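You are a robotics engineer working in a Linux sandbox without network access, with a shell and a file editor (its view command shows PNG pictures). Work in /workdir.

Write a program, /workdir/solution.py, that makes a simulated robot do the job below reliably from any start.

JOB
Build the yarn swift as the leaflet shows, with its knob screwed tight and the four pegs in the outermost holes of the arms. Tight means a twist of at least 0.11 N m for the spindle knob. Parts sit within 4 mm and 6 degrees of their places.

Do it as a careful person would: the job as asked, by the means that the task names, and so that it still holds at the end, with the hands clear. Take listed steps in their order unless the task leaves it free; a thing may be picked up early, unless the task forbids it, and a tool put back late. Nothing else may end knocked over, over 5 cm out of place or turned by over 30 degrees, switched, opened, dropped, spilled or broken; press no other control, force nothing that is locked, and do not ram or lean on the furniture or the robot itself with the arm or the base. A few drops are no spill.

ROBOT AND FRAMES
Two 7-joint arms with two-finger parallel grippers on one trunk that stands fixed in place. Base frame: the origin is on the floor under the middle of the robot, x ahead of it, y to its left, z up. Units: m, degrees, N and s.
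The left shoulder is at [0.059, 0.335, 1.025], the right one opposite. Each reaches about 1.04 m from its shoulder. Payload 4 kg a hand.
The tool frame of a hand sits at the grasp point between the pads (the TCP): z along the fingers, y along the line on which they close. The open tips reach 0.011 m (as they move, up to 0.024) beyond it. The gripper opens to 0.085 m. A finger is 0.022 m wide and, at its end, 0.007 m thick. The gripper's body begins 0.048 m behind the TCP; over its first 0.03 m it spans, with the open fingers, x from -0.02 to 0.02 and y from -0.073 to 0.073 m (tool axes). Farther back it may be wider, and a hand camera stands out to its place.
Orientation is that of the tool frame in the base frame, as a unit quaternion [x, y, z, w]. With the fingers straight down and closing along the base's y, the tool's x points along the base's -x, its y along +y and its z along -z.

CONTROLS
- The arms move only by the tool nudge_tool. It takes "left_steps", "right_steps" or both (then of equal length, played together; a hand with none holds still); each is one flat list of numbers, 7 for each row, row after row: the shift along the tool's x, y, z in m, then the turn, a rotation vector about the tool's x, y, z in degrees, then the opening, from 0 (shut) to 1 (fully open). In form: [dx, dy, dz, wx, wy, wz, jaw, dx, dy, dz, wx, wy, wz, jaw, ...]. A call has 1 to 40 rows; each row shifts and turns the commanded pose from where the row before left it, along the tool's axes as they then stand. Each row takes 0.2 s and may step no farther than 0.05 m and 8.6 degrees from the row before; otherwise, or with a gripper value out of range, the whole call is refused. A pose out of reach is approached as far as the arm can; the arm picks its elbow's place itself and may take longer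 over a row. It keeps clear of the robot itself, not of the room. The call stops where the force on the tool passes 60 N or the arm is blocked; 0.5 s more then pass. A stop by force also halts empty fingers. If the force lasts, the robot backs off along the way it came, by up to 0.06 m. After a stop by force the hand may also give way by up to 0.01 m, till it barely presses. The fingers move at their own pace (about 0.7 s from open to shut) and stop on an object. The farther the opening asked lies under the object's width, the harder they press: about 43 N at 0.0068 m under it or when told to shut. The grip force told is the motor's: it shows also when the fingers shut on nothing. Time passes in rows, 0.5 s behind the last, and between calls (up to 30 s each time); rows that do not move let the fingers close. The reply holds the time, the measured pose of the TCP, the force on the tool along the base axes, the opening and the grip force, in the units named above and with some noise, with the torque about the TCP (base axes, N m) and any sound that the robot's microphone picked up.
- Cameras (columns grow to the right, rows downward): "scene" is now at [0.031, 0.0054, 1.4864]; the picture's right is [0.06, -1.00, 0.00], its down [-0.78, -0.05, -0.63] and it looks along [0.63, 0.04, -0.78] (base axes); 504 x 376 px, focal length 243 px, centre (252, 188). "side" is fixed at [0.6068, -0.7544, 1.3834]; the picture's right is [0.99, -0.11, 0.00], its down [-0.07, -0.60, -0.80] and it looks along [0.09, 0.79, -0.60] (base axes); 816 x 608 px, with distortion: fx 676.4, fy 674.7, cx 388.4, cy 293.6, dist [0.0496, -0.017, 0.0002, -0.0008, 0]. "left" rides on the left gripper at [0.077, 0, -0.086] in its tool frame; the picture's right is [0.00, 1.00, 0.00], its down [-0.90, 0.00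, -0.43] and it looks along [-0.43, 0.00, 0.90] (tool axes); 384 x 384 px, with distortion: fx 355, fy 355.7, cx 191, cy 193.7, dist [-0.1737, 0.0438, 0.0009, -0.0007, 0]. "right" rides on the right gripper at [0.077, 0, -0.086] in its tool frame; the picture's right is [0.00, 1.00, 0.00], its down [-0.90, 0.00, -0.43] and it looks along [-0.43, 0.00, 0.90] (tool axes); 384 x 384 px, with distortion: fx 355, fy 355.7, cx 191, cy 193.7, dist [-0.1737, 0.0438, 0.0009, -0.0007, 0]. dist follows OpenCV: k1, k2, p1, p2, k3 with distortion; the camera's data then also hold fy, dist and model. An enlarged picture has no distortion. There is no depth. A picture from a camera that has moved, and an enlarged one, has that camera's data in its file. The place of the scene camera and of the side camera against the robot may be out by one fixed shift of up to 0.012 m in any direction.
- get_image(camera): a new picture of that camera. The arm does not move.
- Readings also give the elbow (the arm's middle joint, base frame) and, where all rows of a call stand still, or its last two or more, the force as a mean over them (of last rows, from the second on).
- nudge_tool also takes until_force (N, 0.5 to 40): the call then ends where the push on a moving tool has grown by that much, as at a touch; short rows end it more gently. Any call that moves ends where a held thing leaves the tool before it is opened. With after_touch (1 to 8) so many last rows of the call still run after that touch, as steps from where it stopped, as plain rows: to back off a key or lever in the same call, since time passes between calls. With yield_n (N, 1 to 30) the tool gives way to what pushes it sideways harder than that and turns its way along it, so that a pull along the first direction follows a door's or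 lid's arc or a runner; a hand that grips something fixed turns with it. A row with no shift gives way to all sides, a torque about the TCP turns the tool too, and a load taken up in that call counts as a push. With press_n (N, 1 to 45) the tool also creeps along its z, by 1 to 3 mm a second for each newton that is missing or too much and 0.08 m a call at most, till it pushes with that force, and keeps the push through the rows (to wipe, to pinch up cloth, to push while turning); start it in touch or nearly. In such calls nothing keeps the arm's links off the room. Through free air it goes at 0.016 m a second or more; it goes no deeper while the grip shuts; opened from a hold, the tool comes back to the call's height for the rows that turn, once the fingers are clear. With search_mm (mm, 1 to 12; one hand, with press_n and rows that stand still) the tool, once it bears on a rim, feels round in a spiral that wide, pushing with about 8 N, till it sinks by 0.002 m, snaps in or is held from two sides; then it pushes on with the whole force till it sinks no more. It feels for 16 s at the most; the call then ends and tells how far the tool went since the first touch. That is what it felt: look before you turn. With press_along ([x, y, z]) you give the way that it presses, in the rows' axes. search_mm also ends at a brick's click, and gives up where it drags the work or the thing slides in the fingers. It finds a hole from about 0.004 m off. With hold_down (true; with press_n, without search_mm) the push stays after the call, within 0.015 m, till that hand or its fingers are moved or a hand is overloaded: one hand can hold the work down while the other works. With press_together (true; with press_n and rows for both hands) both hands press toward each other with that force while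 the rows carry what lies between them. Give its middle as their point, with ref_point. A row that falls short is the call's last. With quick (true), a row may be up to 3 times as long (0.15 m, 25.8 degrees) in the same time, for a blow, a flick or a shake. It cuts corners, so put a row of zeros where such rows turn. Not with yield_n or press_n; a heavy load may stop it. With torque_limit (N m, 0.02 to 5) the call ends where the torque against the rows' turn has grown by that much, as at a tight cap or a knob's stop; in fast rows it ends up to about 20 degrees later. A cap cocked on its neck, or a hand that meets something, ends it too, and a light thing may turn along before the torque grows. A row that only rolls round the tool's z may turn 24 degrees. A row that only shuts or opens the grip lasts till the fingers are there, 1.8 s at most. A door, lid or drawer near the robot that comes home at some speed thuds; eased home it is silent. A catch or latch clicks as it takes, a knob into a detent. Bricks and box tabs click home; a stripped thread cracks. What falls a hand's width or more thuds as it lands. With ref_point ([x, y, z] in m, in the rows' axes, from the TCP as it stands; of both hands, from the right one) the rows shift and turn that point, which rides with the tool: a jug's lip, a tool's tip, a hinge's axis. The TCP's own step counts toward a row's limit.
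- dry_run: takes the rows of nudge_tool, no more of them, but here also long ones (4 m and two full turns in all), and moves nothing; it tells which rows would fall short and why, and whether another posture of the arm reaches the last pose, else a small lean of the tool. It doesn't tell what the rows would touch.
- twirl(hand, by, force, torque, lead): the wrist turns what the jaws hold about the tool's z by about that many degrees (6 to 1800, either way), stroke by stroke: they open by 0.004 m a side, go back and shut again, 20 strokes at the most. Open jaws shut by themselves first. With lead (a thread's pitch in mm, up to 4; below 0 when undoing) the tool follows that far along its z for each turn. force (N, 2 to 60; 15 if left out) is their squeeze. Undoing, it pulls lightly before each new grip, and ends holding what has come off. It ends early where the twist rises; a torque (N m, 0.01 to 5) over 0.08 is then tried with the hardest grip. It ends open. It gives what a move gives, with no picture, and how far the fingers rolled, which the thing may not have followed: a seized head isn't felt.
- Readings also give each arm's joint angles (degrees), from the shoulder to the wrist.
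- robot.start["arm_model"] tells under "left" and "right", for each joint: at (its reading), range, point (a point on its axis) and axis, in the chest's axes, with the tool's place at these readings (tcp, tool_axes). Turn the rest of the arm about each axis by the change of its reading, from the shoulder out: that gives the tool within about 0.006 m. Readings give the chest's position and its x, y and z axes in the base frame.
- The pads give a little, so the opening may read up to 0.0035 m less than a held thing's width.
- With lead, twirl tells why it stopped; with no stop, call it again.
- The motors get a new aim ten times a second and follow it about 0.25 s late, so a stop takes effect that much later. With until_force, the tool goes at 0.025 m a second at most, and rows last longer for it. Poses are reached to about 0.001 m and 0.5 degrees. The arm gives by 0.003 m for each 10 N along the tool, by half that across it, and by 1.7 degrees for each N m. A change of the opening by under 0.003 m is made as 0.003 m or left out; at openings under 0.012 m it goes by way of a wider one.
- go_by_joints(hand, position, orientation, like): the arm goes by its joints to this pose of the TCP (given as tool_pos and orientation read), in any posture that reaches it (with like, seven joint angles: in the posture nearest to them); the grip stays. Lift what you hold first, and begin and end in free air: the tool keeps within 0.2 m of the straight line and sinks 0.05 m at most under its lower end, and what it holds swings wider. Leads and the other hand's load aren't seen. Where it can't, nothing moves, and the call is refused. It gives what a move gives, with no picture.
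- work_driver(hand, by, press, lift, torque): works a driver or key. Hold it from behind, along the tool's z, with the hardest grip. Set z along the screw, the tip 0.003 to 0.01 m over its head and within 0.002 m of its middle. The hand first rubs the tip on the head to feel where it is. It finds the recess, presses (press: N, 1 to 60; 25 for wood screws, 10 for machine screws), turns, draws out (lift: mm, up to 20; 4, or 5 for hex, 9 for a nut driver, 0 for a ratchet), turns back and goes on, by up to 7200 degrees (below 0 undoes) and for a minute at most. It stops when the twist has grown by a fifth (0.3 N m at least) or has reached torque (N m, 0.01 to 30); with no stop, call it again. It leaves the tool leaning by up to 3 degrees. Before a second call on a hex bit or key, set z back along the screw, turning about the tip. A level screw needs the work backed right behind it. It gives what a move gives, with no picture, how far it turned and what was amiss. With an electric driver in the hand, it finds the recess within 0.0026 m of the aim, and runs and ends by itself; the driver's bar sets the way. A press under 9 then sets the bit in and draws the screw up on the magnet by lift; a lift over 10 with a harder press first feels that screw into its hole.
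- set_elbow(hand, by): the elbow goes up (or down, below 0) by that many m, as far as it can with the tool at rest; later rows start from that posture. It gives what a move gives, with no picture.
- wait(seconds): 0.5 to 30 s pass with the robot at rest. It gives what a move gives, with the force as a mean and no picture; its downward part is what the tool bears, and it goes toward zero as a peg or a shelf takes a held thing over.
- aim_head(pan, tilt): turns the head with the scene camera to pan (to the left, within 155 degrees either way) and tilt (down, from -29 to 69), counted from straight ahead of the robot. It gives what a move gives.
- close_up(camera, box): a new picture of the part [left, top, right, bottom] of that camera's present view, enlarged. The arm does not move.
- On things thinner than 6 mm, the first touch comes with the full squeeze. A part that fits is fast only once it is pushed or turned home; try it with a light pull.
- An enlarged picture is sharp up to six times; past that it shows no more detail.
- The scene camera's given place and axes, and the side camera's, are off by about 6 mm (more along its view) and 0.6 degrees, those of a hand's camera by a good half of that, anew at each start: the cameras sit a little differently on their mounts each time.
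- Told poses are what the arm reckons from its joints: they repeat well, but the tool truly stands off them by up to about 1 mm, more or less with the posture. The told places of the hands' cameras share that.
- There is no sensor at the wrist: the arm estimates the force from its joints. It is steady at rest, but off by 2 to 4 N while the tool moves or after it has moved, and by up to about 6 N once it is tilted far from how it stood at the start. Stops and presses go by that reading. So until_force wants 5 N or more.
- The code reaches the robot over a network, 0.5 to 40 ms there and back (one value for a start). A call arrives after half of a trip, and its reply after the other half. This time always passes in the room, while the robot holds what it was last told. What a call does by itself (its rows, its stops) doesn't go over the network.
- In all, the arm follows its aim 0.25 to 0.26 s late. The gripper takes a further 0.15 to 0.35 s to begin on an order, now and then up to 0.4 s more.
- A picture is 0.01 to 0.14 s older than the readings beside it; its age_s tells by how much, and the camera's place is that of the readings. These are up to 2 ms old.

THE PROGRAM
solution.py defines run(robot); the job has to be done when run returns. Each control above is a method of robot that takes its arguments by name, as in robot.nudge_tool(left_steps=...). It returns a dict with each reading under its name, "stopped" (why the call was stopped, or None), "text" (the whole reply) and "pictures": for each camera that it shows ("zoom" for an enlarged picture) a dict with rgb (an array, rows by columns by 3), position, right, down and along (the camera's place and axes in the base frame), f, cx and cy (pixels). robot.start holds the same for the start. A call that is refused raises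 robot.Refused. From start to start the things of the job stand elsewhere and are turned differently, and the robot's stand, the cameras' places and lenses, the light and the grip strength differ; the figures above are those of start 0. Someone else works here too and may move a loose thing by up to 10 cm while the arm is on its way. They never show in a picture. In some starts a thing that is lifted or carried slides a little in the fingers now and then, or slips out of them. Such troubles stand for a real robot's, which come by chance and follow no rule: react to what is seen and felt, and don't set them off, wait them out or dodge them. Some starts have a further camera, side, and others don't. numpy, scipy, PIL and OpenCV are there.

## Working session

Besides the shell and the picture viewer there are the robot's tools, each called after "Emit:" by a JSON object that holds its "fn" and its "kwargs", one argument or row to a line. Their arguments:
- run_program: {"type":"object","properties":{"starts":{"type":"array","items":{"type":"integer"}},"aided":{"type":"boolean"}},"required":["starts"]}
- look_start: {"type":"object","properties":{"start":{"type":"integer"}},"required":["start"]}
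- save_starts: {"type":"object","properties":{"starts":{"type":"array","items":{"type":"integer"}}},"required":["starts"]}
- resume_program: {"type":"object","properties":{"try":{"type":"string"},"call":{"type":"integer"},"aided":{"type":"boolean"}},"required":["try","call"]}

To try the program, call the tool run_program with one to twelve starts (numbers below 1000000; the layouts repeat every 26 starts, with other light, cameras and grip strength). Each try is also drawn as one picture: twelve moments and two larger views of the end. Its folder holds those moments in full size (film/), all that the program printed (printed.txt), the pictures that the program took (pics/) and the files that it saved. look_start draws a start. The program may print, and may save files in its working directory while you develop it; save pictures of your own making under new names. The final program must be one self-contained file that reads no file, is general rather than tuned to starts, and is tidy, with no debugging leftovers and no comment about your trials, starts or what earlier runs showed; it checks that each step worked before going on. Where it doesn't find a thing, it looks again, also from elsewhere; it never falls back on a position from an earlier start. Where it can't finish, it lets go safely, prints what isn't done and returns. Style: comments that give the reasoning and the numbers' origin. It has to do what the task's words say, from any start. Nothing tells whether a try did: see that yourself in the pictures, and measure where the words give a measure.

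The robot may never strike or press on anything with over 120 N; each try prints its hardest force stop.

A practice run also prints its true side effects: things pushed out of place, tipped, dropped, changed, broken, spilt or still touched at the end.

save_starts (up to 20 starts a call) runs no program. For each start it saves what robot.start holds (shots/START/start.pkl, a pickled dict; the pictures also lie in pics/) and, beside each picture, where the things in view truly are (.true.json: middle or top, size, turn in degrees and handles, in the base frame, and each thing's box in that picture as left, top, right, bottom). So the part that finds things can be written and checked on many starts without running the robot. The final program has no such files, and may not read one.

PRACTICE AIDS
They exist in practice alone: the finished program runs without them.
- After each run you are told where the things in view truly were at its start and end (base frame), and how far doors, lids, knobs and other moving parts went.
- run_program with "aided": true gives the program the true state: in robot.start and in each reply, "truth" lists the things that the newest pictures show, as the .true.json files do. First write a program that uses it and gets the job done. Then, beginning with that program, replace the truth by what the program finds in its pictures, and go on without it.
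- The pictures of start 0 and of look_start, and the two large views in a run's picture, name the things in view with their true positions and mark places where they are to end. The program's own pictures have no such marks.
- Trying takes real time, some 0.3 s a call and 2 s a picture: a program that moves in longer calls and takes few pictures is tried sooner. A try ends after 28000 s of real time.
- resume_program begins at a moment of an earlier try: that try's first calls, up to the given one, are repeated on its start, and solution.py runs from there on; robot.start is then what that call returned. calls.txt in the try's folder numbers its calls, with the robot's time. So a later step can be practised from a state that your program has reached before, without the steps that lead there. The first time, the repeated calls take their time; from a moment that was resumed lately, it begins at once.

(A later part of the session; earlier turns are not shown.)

```bash
cd /workdir; for d in $(ls -d runs/* | tail -10); do echo $d; grep -v -E 'joints' $d/printed.txt | sed 's/\.0//g; s/, /,/g' | cut -c1-200; done
```

```text
runs/013_start1
spindle foot ([63,-0,6],0) ([63,1,6],1) ([64,0,6],0) 0359
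cross foot ([47,-1,34],0) ([46,-0,34],0) ([46,1,34],0) 0359
MOVED swift arm ([0.695,0.291,0.755],-3,0) ([0.703,0.289,0.755],-3,0) 74.6
MOVED swift arm ([0.703,0.289,0.755],-3,0) ([0.724,0.284,0.755],-2,0) 75.4
swift arm ([46,1,37],0) ([47,0,36],0) ([47,-0,37],0) 0299
swift arm ([45,-0,36],180) ([45,-0,36],180) ([45,0,36],179) 0299
spindle spacer ([-5,1,23],0) ([-6,0,23],0) ([-6,1,22],0) 0341
nylon washer ([-5,1,19],0) ([-5,-0,20],0) ([-5,1,19],0) 032
spindle knob ([1,-0,17],0) ([1,-0,18],0) ([1,1,18],0) 0296
yarn peg ([-9,-0,39],1) ([-9,0,39],1) ([-9,0,39],0) 0161
runs/013_start11
spindle foot ([64,-0,6],0) ([64,-1,6],0) ([64,0,6],0) 0361
cross foot ([47,0,34],0) ([48,0,34],0) ([47,-1,33],0) 0361
swift arm ([46,-0,36],0) ([46,-0,36],0) ([47,-0,36],1) 0299
swift arm ([45,-0,36],180) ([45,0,36],180) ([45,-0,36],180) 0299
spindle spacer ([-6,0,23],0) ([-5,-0,23],0) ([-6,-0,22],1) 034
124.4 right go [ 0.604  -0.235   0.9134] err mm [0.6 1.4 2. ] deg 0.52 F [-0.8  0.4 -1.2] open 034
nylon washer ([-5,0,20],0) ([-5,-0,20],0) ([-6,-1,21],0) 032
spindle knob ([1,-0,17],0) ([0,-1,17],0) ([1,-0,17],0) 0299
yarn peg ([-9,-0,39],0) ([-9,-0,39],0) ([-9,0,39],1) 0161
runs/013_start15
spindle foot ([64,1,6],0) ([63,0,6],0) ([63,1,5],1) 036
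63.2 left go [0.6321 0.2319 0.7741] err mm [ 2.4  8.1 13.5] deg 00 F [-1.2 10.2 20.2] open 0612
MISSED cross foot ([0.687,0.229,0.758],-3,0) ([0.687,0.248,0.765],-3,42)
72 left go [0.6321 0.2319 0.9041] err mm [ 0.2  3.9 -3.2] deg 00 F [2.1 0.6 0.1] open 0564
MOVED swift arm ([0.748,0.301,0.755],176,0) ([0.748,0.308,0.755],172,0) 74.3
77.2 left go [0.6935 0.3157 0.7736] err mm [3.1 1.5 8.9] deg 00 F [5.  1.9 9.1] open 0541
MISSED swift arm ([0.748,0.308,0.755],172,0) ([0.748,0.306,0.755],173,0)
87 left go [0.6935 0.3157 0.9036] err mm [ -3.6  -6.  -12. ] deg 00 F [1.9 0.3 0.5] open 0503
MOVED swift arm ([0.694,0.363,0.755],-3,180) ([0.694,0.37,0.755],-3,180) 88.8
91.9 left go [0.6391 0.3729 0.7736] err mm [-0.8  0.2  5.9] deg 00 F [-4.1 -0.1 12.5] open 0512
swift arm ([48,0,36],179) ([48,0,36],179) ([48,0,36],179) 0299
spindle spacer ([-6,0,23],0) ([-5,1,23],0) ([-6,-0,22],0) 0337
nylon washer ([-5,-0,19],0) ([-5,0,19],0) ([-5,-0,18],1) 032
spindle knob ([0,1,18],0) ([-0,-0,18],0) ([-0,0,19],0) 0299
171.4 right go [ 0.62 -04  0.92] err mm [-1.3  0.  -2. ] deg 0.43 F [ 0.7 -0.4  1.4] open 016
yarn peg ([-10,-1,39],0) ([-9,0,39],0) ([-10,0,38],1) 016
174.7 right go [ 0.72  -0.47   0.956] err mm [1.4 0.2 2. ] deg 0.31 F [0.4 0.8 1.3] open 016
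runs/013_start18
spindle foot ([64,-1,6],0) ([63,0,6],0) ([64,-0,6],1) 0359
cross foot ([47,0,34],0) ([47,0,34],0) ([47,0,34],0) 0359
swift arm ([46,-0,36],0) ([46,0,36],0) ([46,-0,37],0) 03
swift arm ([45,0,37],180) ([45,-0,37],180) ([45,0,37],180) 03
spindle spacer ([-3,0,18],16) ([-4,-0,18],16) ([-4,0,18],16) 0327
nylon washer ([-5,-0,19],0) ([-5,0,19],0) ([-5,1,19],0) 0321
135.5 right go [ 0.62   -0.46    0.8934] err mm [2.4 1.8 0.4] deg 0.34 F [ 0.7 -1.   0. ] open 0321
spindle knob ([0,0,18],0) ([0,1,19],0) ([0,-0,18],1) 0297
yarn peg ([-9,0,39],0) ([-9,0,40],0) ([-9,0,39],0) 0159
runs/013_start2
34.1 right go [ 0.6 -0.3  1. ] err mm [-2.3 -0.6 -0.3] deg 0.17 F [-1.2 -0.7  1.7] open 0853
37.5 right go [ 0.7255 -0.1461  0.8882] err mm [ 2.2 -0.2 -0.2] deg 0.44 F [ 1.3 -1.5  0.6] open 0853
spindle foot ([65,1,6],0) ([64,1,5],0) ([65,-0,5],1) 0359
cross foot ([47,-0,34],0) ([47,-0,34],0) ([46,-0,34],1) 0359
swift arm ([45,-1,37],0) ([45,-0,37],0) ([45,-1,37],0) 03
swift arm ([46,-1,37],180) ([45,-1,37],180) ([46,-1,37],179) 03
106 left go [0.65   0.316  0.9036] err mm [-0.3  0.4  2.1] deg 0.26 F [-0.4 -1.7 -1.8] open 03
spindle spacer ([-6,1,23],0) ([-6,1,22],0) ([-5,0,23],0) 0332
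nylon washer ([-5,1,19],0) ([-5,-0,19],0) ([-4,-0,19],1) 0319
spindle knob ([1,-0,18],0) ([-0,0,18],0) ([-0,0,18],1) 03
yarn peg ([-9,-0,39],0) ([-9,-1,39],0) ([-10,-0,39],1) 016
180.4 right go [ 0.72  -0.47   0.956] err mm [ 0.5 -0.2 -2.6] deg 0.40 F [-0.3 -2.7  1.6] open 016
runs/013_start21
38.8 left go [0.6914 0.117  0.8882] err mm [ 2.5  2.6 -0.8] deg 0.62 F [0.  0.1 2.7] open 0853
spindle foot ([63,1,7],0) ([63,0,7],0) ([62,1,5],0) 036
cross foot ([47,1,33],0) ([47,1,34],0) ([47,1,33],0) 036
swift arm ([46,1,37],0) ([46,1,37],0) ([46,1,37],0) 03
swift arm ([45,1,37],180) ([45,1,37],180) ([44,1,37],180) 03
spindle spacer ([-3,0,19],13) ([-3,0,19],13) ([-3,1,18],13) 0332
nylon washer ([-5,0,20],0) ([-5,0,20],0) ([-6,0,20],0) 032
148.5 right go [ 0.678  -0.265   0.7753] err mm [ 9.8  0.7 33.9] deg 00 F [-1.2 -5.6 43.9] open 0512
MISSED spindle knob ([0.678,-0.265,0.757],114,0) ([0.678,-0.265,0.757],114,0)
152.6 right go [ 0.678  -0.265   0.9053] err mm [ -7.2   7.  -32.9] deg 00 F [ 0.2 -1.8  0.3] open 05
yarn peg ([-8,1,40],0) ([-9,1,40],0) ([-8,1,39],0) 0159
runs/013_start5
spindle foot ([64,1,7],0) ([63,0,6],0) ([64,1,6],1) 0361
cross foot ([45,0,34],0) ([45,0,33],0) ([45,0,34],1) 0361
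swift arm ([45,0,36],0) ([45,0,37],0) ([45,1,36],0) 03
83.8 left go [0.638  0.2841 0.9036] err mm [-1.  -2.4  0.1] deg 0.15 F [-0.9 -1.   0.2] open 03
swift arm ([45,0,38],180) ([44,1,38],180) ([44,1,38],180) 03
spindle spacer ([-6,-0,22],0) ([-5,-1,22],0) ([-5,-1,21],0) 0338
nylon washer ([-6,-1,20],0) ([-5,-1,19],1) ([-5,-1,20],0) 0319
spindle knob ([0,-1,20],0) ([1,-1,20],0) ([0,-1,19],0) 03
yarn peg ([-9,-1,39],0) ([-9,-1,38],0) ([-9,-1,39],1) 016
171.1 right go [ 0.72  -0.47   0.956] err mm [0.5 1.2 2.1] deg 0.15 F [ 0.4 -0.6 -0.8] open 016
runs/013_start6
spindle foot ([63,-1,8],0) ([64,-1,8],0) ([64,-0,8],1) 0359
cross foot ([46,-2,34],0) ([45,-1,34],0) ([45,-1,34],1) 0359
swift arm ([47,-1,36],0) ([47,-1,36],0) ([47,-1,37],0) 03
105.2 left go [0.62 02 0.92] err mm [ 2.2  1.  -0.3] deg 0.52 F [ 1.6  2.4 -0.9] open 03
swift arm ([45,-1,37],180) ([46,-1,36],180) ([46,-1,37],180) 03
spindle spacer ([-5,-1,22],0) ([-5,-1,22],0) ([-5,-0,22],1) 034
nylon washer ([-5,-0,20],0) ([-5,-1,19],0) ([-5,-1,20],0) 0318
153.3 right go [ 0.611  -0.262   0.7753] err mm [13.3  1.9 34.6] deg 00 F [-0.4 -3.3 47.2] open 0548
STOPPED stopped in row 1 (right hand): the force on the tool passed its limit at 111 N (the readin
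MISSED spindle knob ([0.611,-0.262,0.757],-15,0) ([0.611,-0.26,0.757],-15,0)
yarn peg ([-10,-1,40],1) ([-9,-1,40],1) ([-9,-1,39],1) 0159
runs/013_start8
35.8 left go [0.6441 0851 0.8882] err mm [ 0.1  0.6 -2.5] deg 0.43 F [-0.6  1.6  2.1] open 0852
spindle foot ([64,-0,6],0) ([65,-0,6],0) ([65,-0,7],0) 036
cross foot ([46,0,34],0) ([47,0,34],0) ([47,0,34],0) 036
swift arm ([45,0,36],0) ([45,-0,36],0) ([45,0,36],0) 03
swift arm ([46,0,36],180) ([47,-0,36],180) ([47,-0,36],179) 03
96.9 left go [0.652  0.355  0.9036] err mm [ 0.3  0.1 -2.1] deg 0.26 F [-0.9  1.6 -1.1] open 03
spindle spacer ([-7,1,23],0) ([-6,1,23],0) ([-6,1,23],1) 0332
nylon washer ([-4,1,19],0) ([-4,1,19],0) ([-5,1,19],0) 032
spindle knob ([0,1,19],0) ([-0,-0,18],0) ([1,1,18],0) 03
yarn peg ([-10,0,40],0) ([-10,0,39],0) ([-9,1,39],1) 016
168.6 right go [ 0.72  -0.47   0.956] err mm [0.4 0.9 2. ] deg 0.37 F [ 2.   0.6 -1.6] open 016
runs/013_start9
37.9 right go [ 0.6271 -0338  0.8882] err mm [-0.1 -0.1 -2.6] deg 0.34 F [0.3 0.7 1.1] open 0853
spindle foot ([62,-0,6],0) ([62,-1,6],0) ([63,-1,6],1) 0359
STOPPED stopped in row 4 (left hand): the held thing left the tool; the commanded pose is now the 
61.8 left go [0.651  0.1741 0.9041] err mm [  0.9  -0.6 -37.5] deg 00 F [-0.3  0.1 -0.3] open 0057
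cross foot ([47,-0,34],0) ([13,-0,120],0) ([13,-0,120],0) 0057
SLIPPED cross foot [0.6519 0.1735 0.8666] ['head pan,tilt: [-6.9,57.5]','stopped in row 4 (left hand): the held thing left the tool; the commanded pose is now the measured one']
   now [([0.705,0.176,0.758],2,0)]
swift arm ([46,0,36],0) ([47,0,35],0) ([47,0,36],0) 0299
MOVED swift arm ([0.702,0.31,0.755],2,180) ([0.709,0.305,0.755],2,180) 83.5
MOVED swift arm ([0.709,0.305,0.755],2,180) ([0.733,0.286,0.755],2,180) 84.3
87.2 left go [0.678  0.2841 0.7736] err mm [ 2.2 -5.6 10.6] deg 00 F [-2.9 -4.5 14.9] open 0528
STOPPED stopped in row 1 (left hand): the held thing left the tool; the commanded pose is now the 
swift arm ([46,-0,37],180) ([46,-0,37],180) ([45,-1,37],179) 0299
spindle spacer ([-3,-1,16],18) ([-3,-1,17],18) ([-2,-1,17],18) 0341
nylon washer ([-5,-1,20],0) ([-5,-1,19],0) ([-5,-0,20],0) 032
130.3 right go [ 0.62   -0.46    0.8934] err mm [ 0.3  0.7 -2.1] deg 0.58 F [-0.7 -0.5  1.2] open 032
spindle knob ([0,-1,19],0) ([1,-0,19],0) ([1,-1,18],0) 0296
148.5 right go [ 0.672  -0.385   0.9053] err mm [ 1.2  2.1 -2.4] deg 0.50 F [1.  0.3 0.7] open 0296
yarn peg ([-10,-1,39],1) ([-10,-0,39],1) ([-10,-1,39],0) 0161
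```

```bash
cd /workdir && ls && ls dev runs && cat dev/lib0.py
```

```text
dev
pics
runs
shots
solution.py
start0
tab.py
dev:
e1.py
e2.py
e3.py
e4.py
e5.py
e6.py
e7.py
e8.py
last.sh
lib0.py
mont.py

runs:
003_start0
004_start0
005_start0
006_start0
007_start0
008_start0
009_start0
010_start0
011_start0
012_start0
013_start1
013_start11
013_start15
013_start18
013_start2
013_start21
013_start5
013_start6
013_start8
013_start9
import numpy as np, cv2, time
from scipy.spatial.transform import Rotation as Rot
np.set_printoptions(precision=4,suppress=True,linewidth=160)
def ori(az,t):
    a,t=np.radians([az,t]); u=np.array([np.cos(a),np.sin(a),0]); k=np.array([0,0,1.])
    x=np.cos(t)*u+np.sin(t)*k; z=np.sin(t)*u-np.cos(t)*k
    return np.column_stack([x,np.cross(z,x),z])
class Arm:
    def __init__(s,robot,name):
        s.robot=robot; s.name=name; s.read(robot.start); s.jaw=min(1,s.open/0.085) if s.gf<5 else 0; s.cp,s.cR=s.p,s.R
    def read(s,r):
        n=s.name; s.r=r
        if n+'_tool_pos' not in r: return r
        s.p=np.array(r[n+'_tool_pos']); s.R=Rot.from_quat(r[n+'_orientation']).as_matrix()
        s.F=np.array(r[n+'_force']); s.M=np.array(r[n+'_moment']); s.open=r[n+'_opening']; s.q=np.array(r[n+'_joint angles']); s.gf=r[n+'_grip_force']
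        return r
    def rows(s,way,step=0.04,turn=8):
        p,R=s.p,s.R; out=[]
        for P,Q in way:
            P=np.array(P,float); Q=R if Q is None else Q
            w=Rot.from_matrix(R.T@Q).as_rotvec(degrees=True)
            n=max(1,int(np.ceil(max(np.linalg.norm(P-p)/step,np.linalg.norm(w)/turn))))
            d=(P-p)/n
            for i in range(n):
                out.append([*(R.T@d),*(w/n),s.jaw]); R=R@Rot.from_rotvec(w/n,degrees=True).as_matrix()
            p=P
        return out
    def nudge(s,rows,**kw):
        for i in range(0,len(rows),40):
            r=s.read(s.robot.nudge_tool(**{s.name+'_steps':[float(v) for row in rows[i:i+40] for v in row]},**kw))
            for row in rows[i:i+40]:
                s.cp=s.cp+s.cR@np.array(row[:3]); s.cR=s.cR@Rot.from_rotvec(row[3:6],degrees=True).as_matrix()
            if r['stopped']: print('STOPPED',r['stopped'][:90]); s.cp,s.cR=s.p,s.R; break
        return r
    def go(s,P,Q=None,step=0.04,turn=8,**kw):
        r=s.nudge(s.rows([(P,Q)],step,turn),**kw)
        e=0 if Q is None else np.degrees(Rot.from_matrix(s.R.T@Q).magnitude())
        if r['stopped'] or np.abs(s.p-P).max()>0.002 or e>1: print(f"{r['clock']:.1f}",s.name,'go',np.array(P),'err mm',np.round((s.p-P)*1000,1),'deg %.2f'%e,'F',s.F,'open',s.open)
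        return r
    def grip(s,w,n=1):
        s.jaw=min(1,w/0.085); r=s.nudge([[0,0,0,0,0,0,s.jaw]]*n); return r
    def joints(s,P,Q,like=None):
        kw={} if like is None else dict(like=[float(v) for v in like])
        r=s.read(s.robot.go_by_joints(hand=s.name,position=[float(v) for v in P],orientation=[float(v) for v in Rot.from_matrix(Q).as_quat()],**kw))
        print(f"{r['clock']:.1f}",s.name,'joints',np.array(P),'err',(s.p-P)*1000,'q',s.q,r['stopped']); s.cp,s.cR=np.array(P),Q; return r
def U(az): return np.array([np.cos(np.radians(az)),np.sin(np.radians(az)),0])
Z=np.array([0,0,1.])
def things(r):
    t=r['truth']; return t['things'] if isinstance(t,dict) else t
def show(r,names=None):
    for t in things(r):
        if names is None or any(n in t['name'] for n in names): print('   T',*[v for k,v in t.items() if k not in('box','size')])
def find(r,name): return [t for t in things(r) if t['name']==name]
def lower(A,z,step=0.004,f=8):
    r=A.go([A.cp[0],A.cp[1],z],A.cR,step=step,until_force=f); return r

def reach(w): return 0.024-0.0572+np.sqrt(0.0572**2-(w/2-0.006)**2)
def low(w,t): return reach(w)*np.cos(np.radians(t))+0.011*abs(np.sin(np.radians(t)))
def snap(robot,cam,box=(0,0,384,384)): return robot.close_up(camera=cam,box=list(box))
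SB=[250,150,520,400]
def txt(r): print('   >>',[l for l in r['text'].split('\n') if not l.startswith(('left_','right_','chest','head','clock','left joints','right joints'))])

def fine(A,P,Q):
    for i in range(4):
        e=np.round((P-A.p)*1000)/1000; w=Rot.from_matrix(Q@A.R.T).as_rotvec(degrees=True); w=np.where(abs(w)>0.33,np.round(w*2)/2,0)
        if not e.any() and not w.any(): break
        A.go(A.p+e,Rot.from_rotvec(w,degrees=True).as_matrix()@A.R)
def down(A,d,step=0.003,f=10):
    return A.go(A.p-d*Z,None,step=step,until_force=f)
```

```bash
cd /workdir && cat dev/e8.py && cat dev/mont.py && cat shots/0/*.true.json | head -c 3500; ls shots/0 shots/0/pics
```

```text
import pickle
LOG=[]
def run(robot):
    try: main(robot)
    finally: pickle.dump(LOG,open('log.pkl','wb'))
def main(robot):
    L,R=Arm(robot,'left'),Arm(robot,'right'); known={}
    def pic(A,tag,box=(0,0,384,384)):
        r=snap(robot,A.name,box); LOG.append(dict(tag=tag,hand=A.name,pic=r['pictures']['zoom'],p=A.p,R=A.R,open=A.open,truth=things(r),clock=A.r['clock'])); return r
    def near(r,name,c):
        ts=find(r,name)
        return min(ts,key=lambda t:np.linalg.norm(np.array(t['centre'])-c)) if ts else None
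    like=[0,20,0,100,0,35,0]
    L.joints([0.62,0.3,1.0],ori(0,25),like); R.joints([0.62,-0.3,1.0],ori(0,25),like)
    all_=[]
    for A,sg in((L,1),(R,-1)):
        A.go([0.65,0.3*sg,1.03],ori(0,25)); all_+=things(pic(A,'over'))
        A.go([0.66,0.06*sg,1.0],ori(-20*sg,30)); all_+=things(pic(A,'over'))
        for w in (0.05,0.02):
            A.grip(w); pic(A,'fingers',(64,128,320,384))
        A.grip(0.085); A.go([0.6,0.3*sg,1.0],ori(0,25))
    r=robot.get_image(camera='side'); all_=things(r)+all_
    def first(name,k=0): return [t for t in all_ if t['name']==name][k]
    def brief(t): return None if t is None else (t['centre'],t['yaw'],t['tilt'])
    def rel(A,t):
        if t is None: return None
        return np.round(A.R.T@(np.array(t['centre'])-A.p)*1000).tolist(),t['tilt']
    def carry(A,t,w,off,tl,zf,bar=False,dest=None):
        name=t['name']
        for i in range(3):
            az=0
            if bar:
                az=(t['yaw']+90)%180-90
                if abs(az)>60: az=-abs(az)*np.sign(az)*-1 if (az<0)==(A is L) else az-180*np.sign(az)
            g=np.array(t['centre'])-off*U(az); g[2]=zf(t)
            A.go(g+0.12*Z,ori(az,tl)); r=pic(A,name+' far')
            if i==0: A.grip(w+0.02)
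            t2=near(r,name,t['centre'])
            if t2 and np.linalg.norm(np.array(t2['centre'])-t['centre'])<0.003:
                A.go(g+0.04*Z); r=pic(A,name+' near'); t2=near(r,name,t['centre'])
                if t2 and np.linalg.norm(np.array(t2['centre'])-t['centre'])<0.003: break
                A.go(g+0.12*Z)
            if t2 is None: t2=near(robot.get_image(camera='side'),name,t['centre'])
            print('MOVED',name,brief(t),brief(t2),A.r['clock']); t=t2
        A.go(g,step=0.02); A.grip(0); r=pic(A,name+' gripped'); a=rel(A,near(r,name,t['centre']))
        if A.open<w-0.004: print('MISSED',name,brief(t),brief(near(r,name,t['centre']))); A.grip(w+0.02); A.go(g+0.13*Z); return
        r=A.go(g+0.13*Z,step=0.03); st=r['stopped']; r=pic(A,name+' lifted'); b=rel(A,near(r,name,A.p))
        if not st:
            r=A.go([0.62,0.02 if A is L else -0.04,0.92],ori(-20 if A is L else 20,tl)); st=r['stopped']; r=pic(A,name+' carried',(0,0,384,384) if bar else (110,170,274,334))
        c=rel(A,near(r,name,A.p))
        print(name,a,b,c,A.open)
        if st or A.open<w-0.004:
            print('SLIPPED',name,A.p,A.r['text'].split('\n')[-2:]); A.read(robot.wait(seconds=1)); r=robot.get_image(camera='side'); print('   now',[brief(t) for t in find(r,name)]); A.jaw=0.6; A.go([A.p[0],A.p[1],0.95]); pic(A,name+' lost'); return
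        if dest is not None: g=np.array([*dest,g[2]-t['foot_top_z'][0]+0.741])
        A.go(g+0.13*Z,ori(az,tl)); A.go(g+0.001*Z,step=0.02); A.grip(w+0.02); A.go(g+0.13*Z); pic(A,name+' put')
    t=first('spindle foot'); A=L if t['centre'][1]>-0.02 else R
    carry(A,t,0.036,0.06,25,lambda t:0.743+low(0.036,25),True); A.go([0.6,0.3 if A is L else -0.3,1.0],ori(0,25))
    carry(L,first('cross foot'),0.036,0.055,20,lambda t:0.749+low(0.036,20),True)
    for k in(0,1): carry(L,first('swift arm',k),0.03,0.055,20,lambda t:0.748+low(0.03,20),True)
    L.go([0.6,0.3,1.0],ori(0,25))
    carry(R,first('spindle spacer'),0.034,0.006,30,lambda t:t['foot_top_z'][0]+0.012+low(0.034,30))
    carry(R,first('nylon washer'),0.032,0.006,33,lambda t:t['foot_top_z'][0]-0.003+low(0.032,33),dest=(0.62,-0.46))
    carry(R,first('spindle knob'),0.03,0,0,lambda t:t['foot_top_z'][0]+0.006+low(0.03,0))
    carry(R,first('yarn peg',1),0.016,0.006,22,lambda t:0.832,dest=(0.72,-0.47))
import sys,cv2,numpy as np
def mont(files,out,cols=4,size=384,label=True):
    ims=[]
    for f in files:
        i=cv2.imread(f); s=size/max(i.shape[:2]); i=cv2.resize(i,None,fx=s,fy=s,interpolation=cv2.INTER_AREA if s<1 else cv2.INTER_CUBIC) if s!=1 else i
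        c=np.zeros((size,size,3),np.uint8); c[:i.shape[0],:i.shape[1]]=i[:size,:size]
        if label: cv2.putText(c,f.split('/')[-1][:-4],(4,14),0,0.45,(0,0,255),1)
        ims.append(c)
    while len(ims)%cols: ims.append(np.zeros_like(ims[0]))
    cv2.imwrite(out,np.vstack([np.hstack(ims[i:i+cols]) for i in range(0,len(ims),cols)]))
if __name__=='__main__':
    mont(sys.argv[3:],'/workdir/pics/m.png',int(sys.argv[1]),int(sys.argv[2]))
shots/0:
pics
start.pkl

shots/0/pics:
000_left.json
000_left.png
000_left.true.json
000_right.json
000_right.png
000_right.true.json
000_scene.json
000_scene.png
000_scene.true.json
000_side.json
000_side.png
000_side.true.jsoncat: 'shots/0/*.true.json': No such file or directory
```

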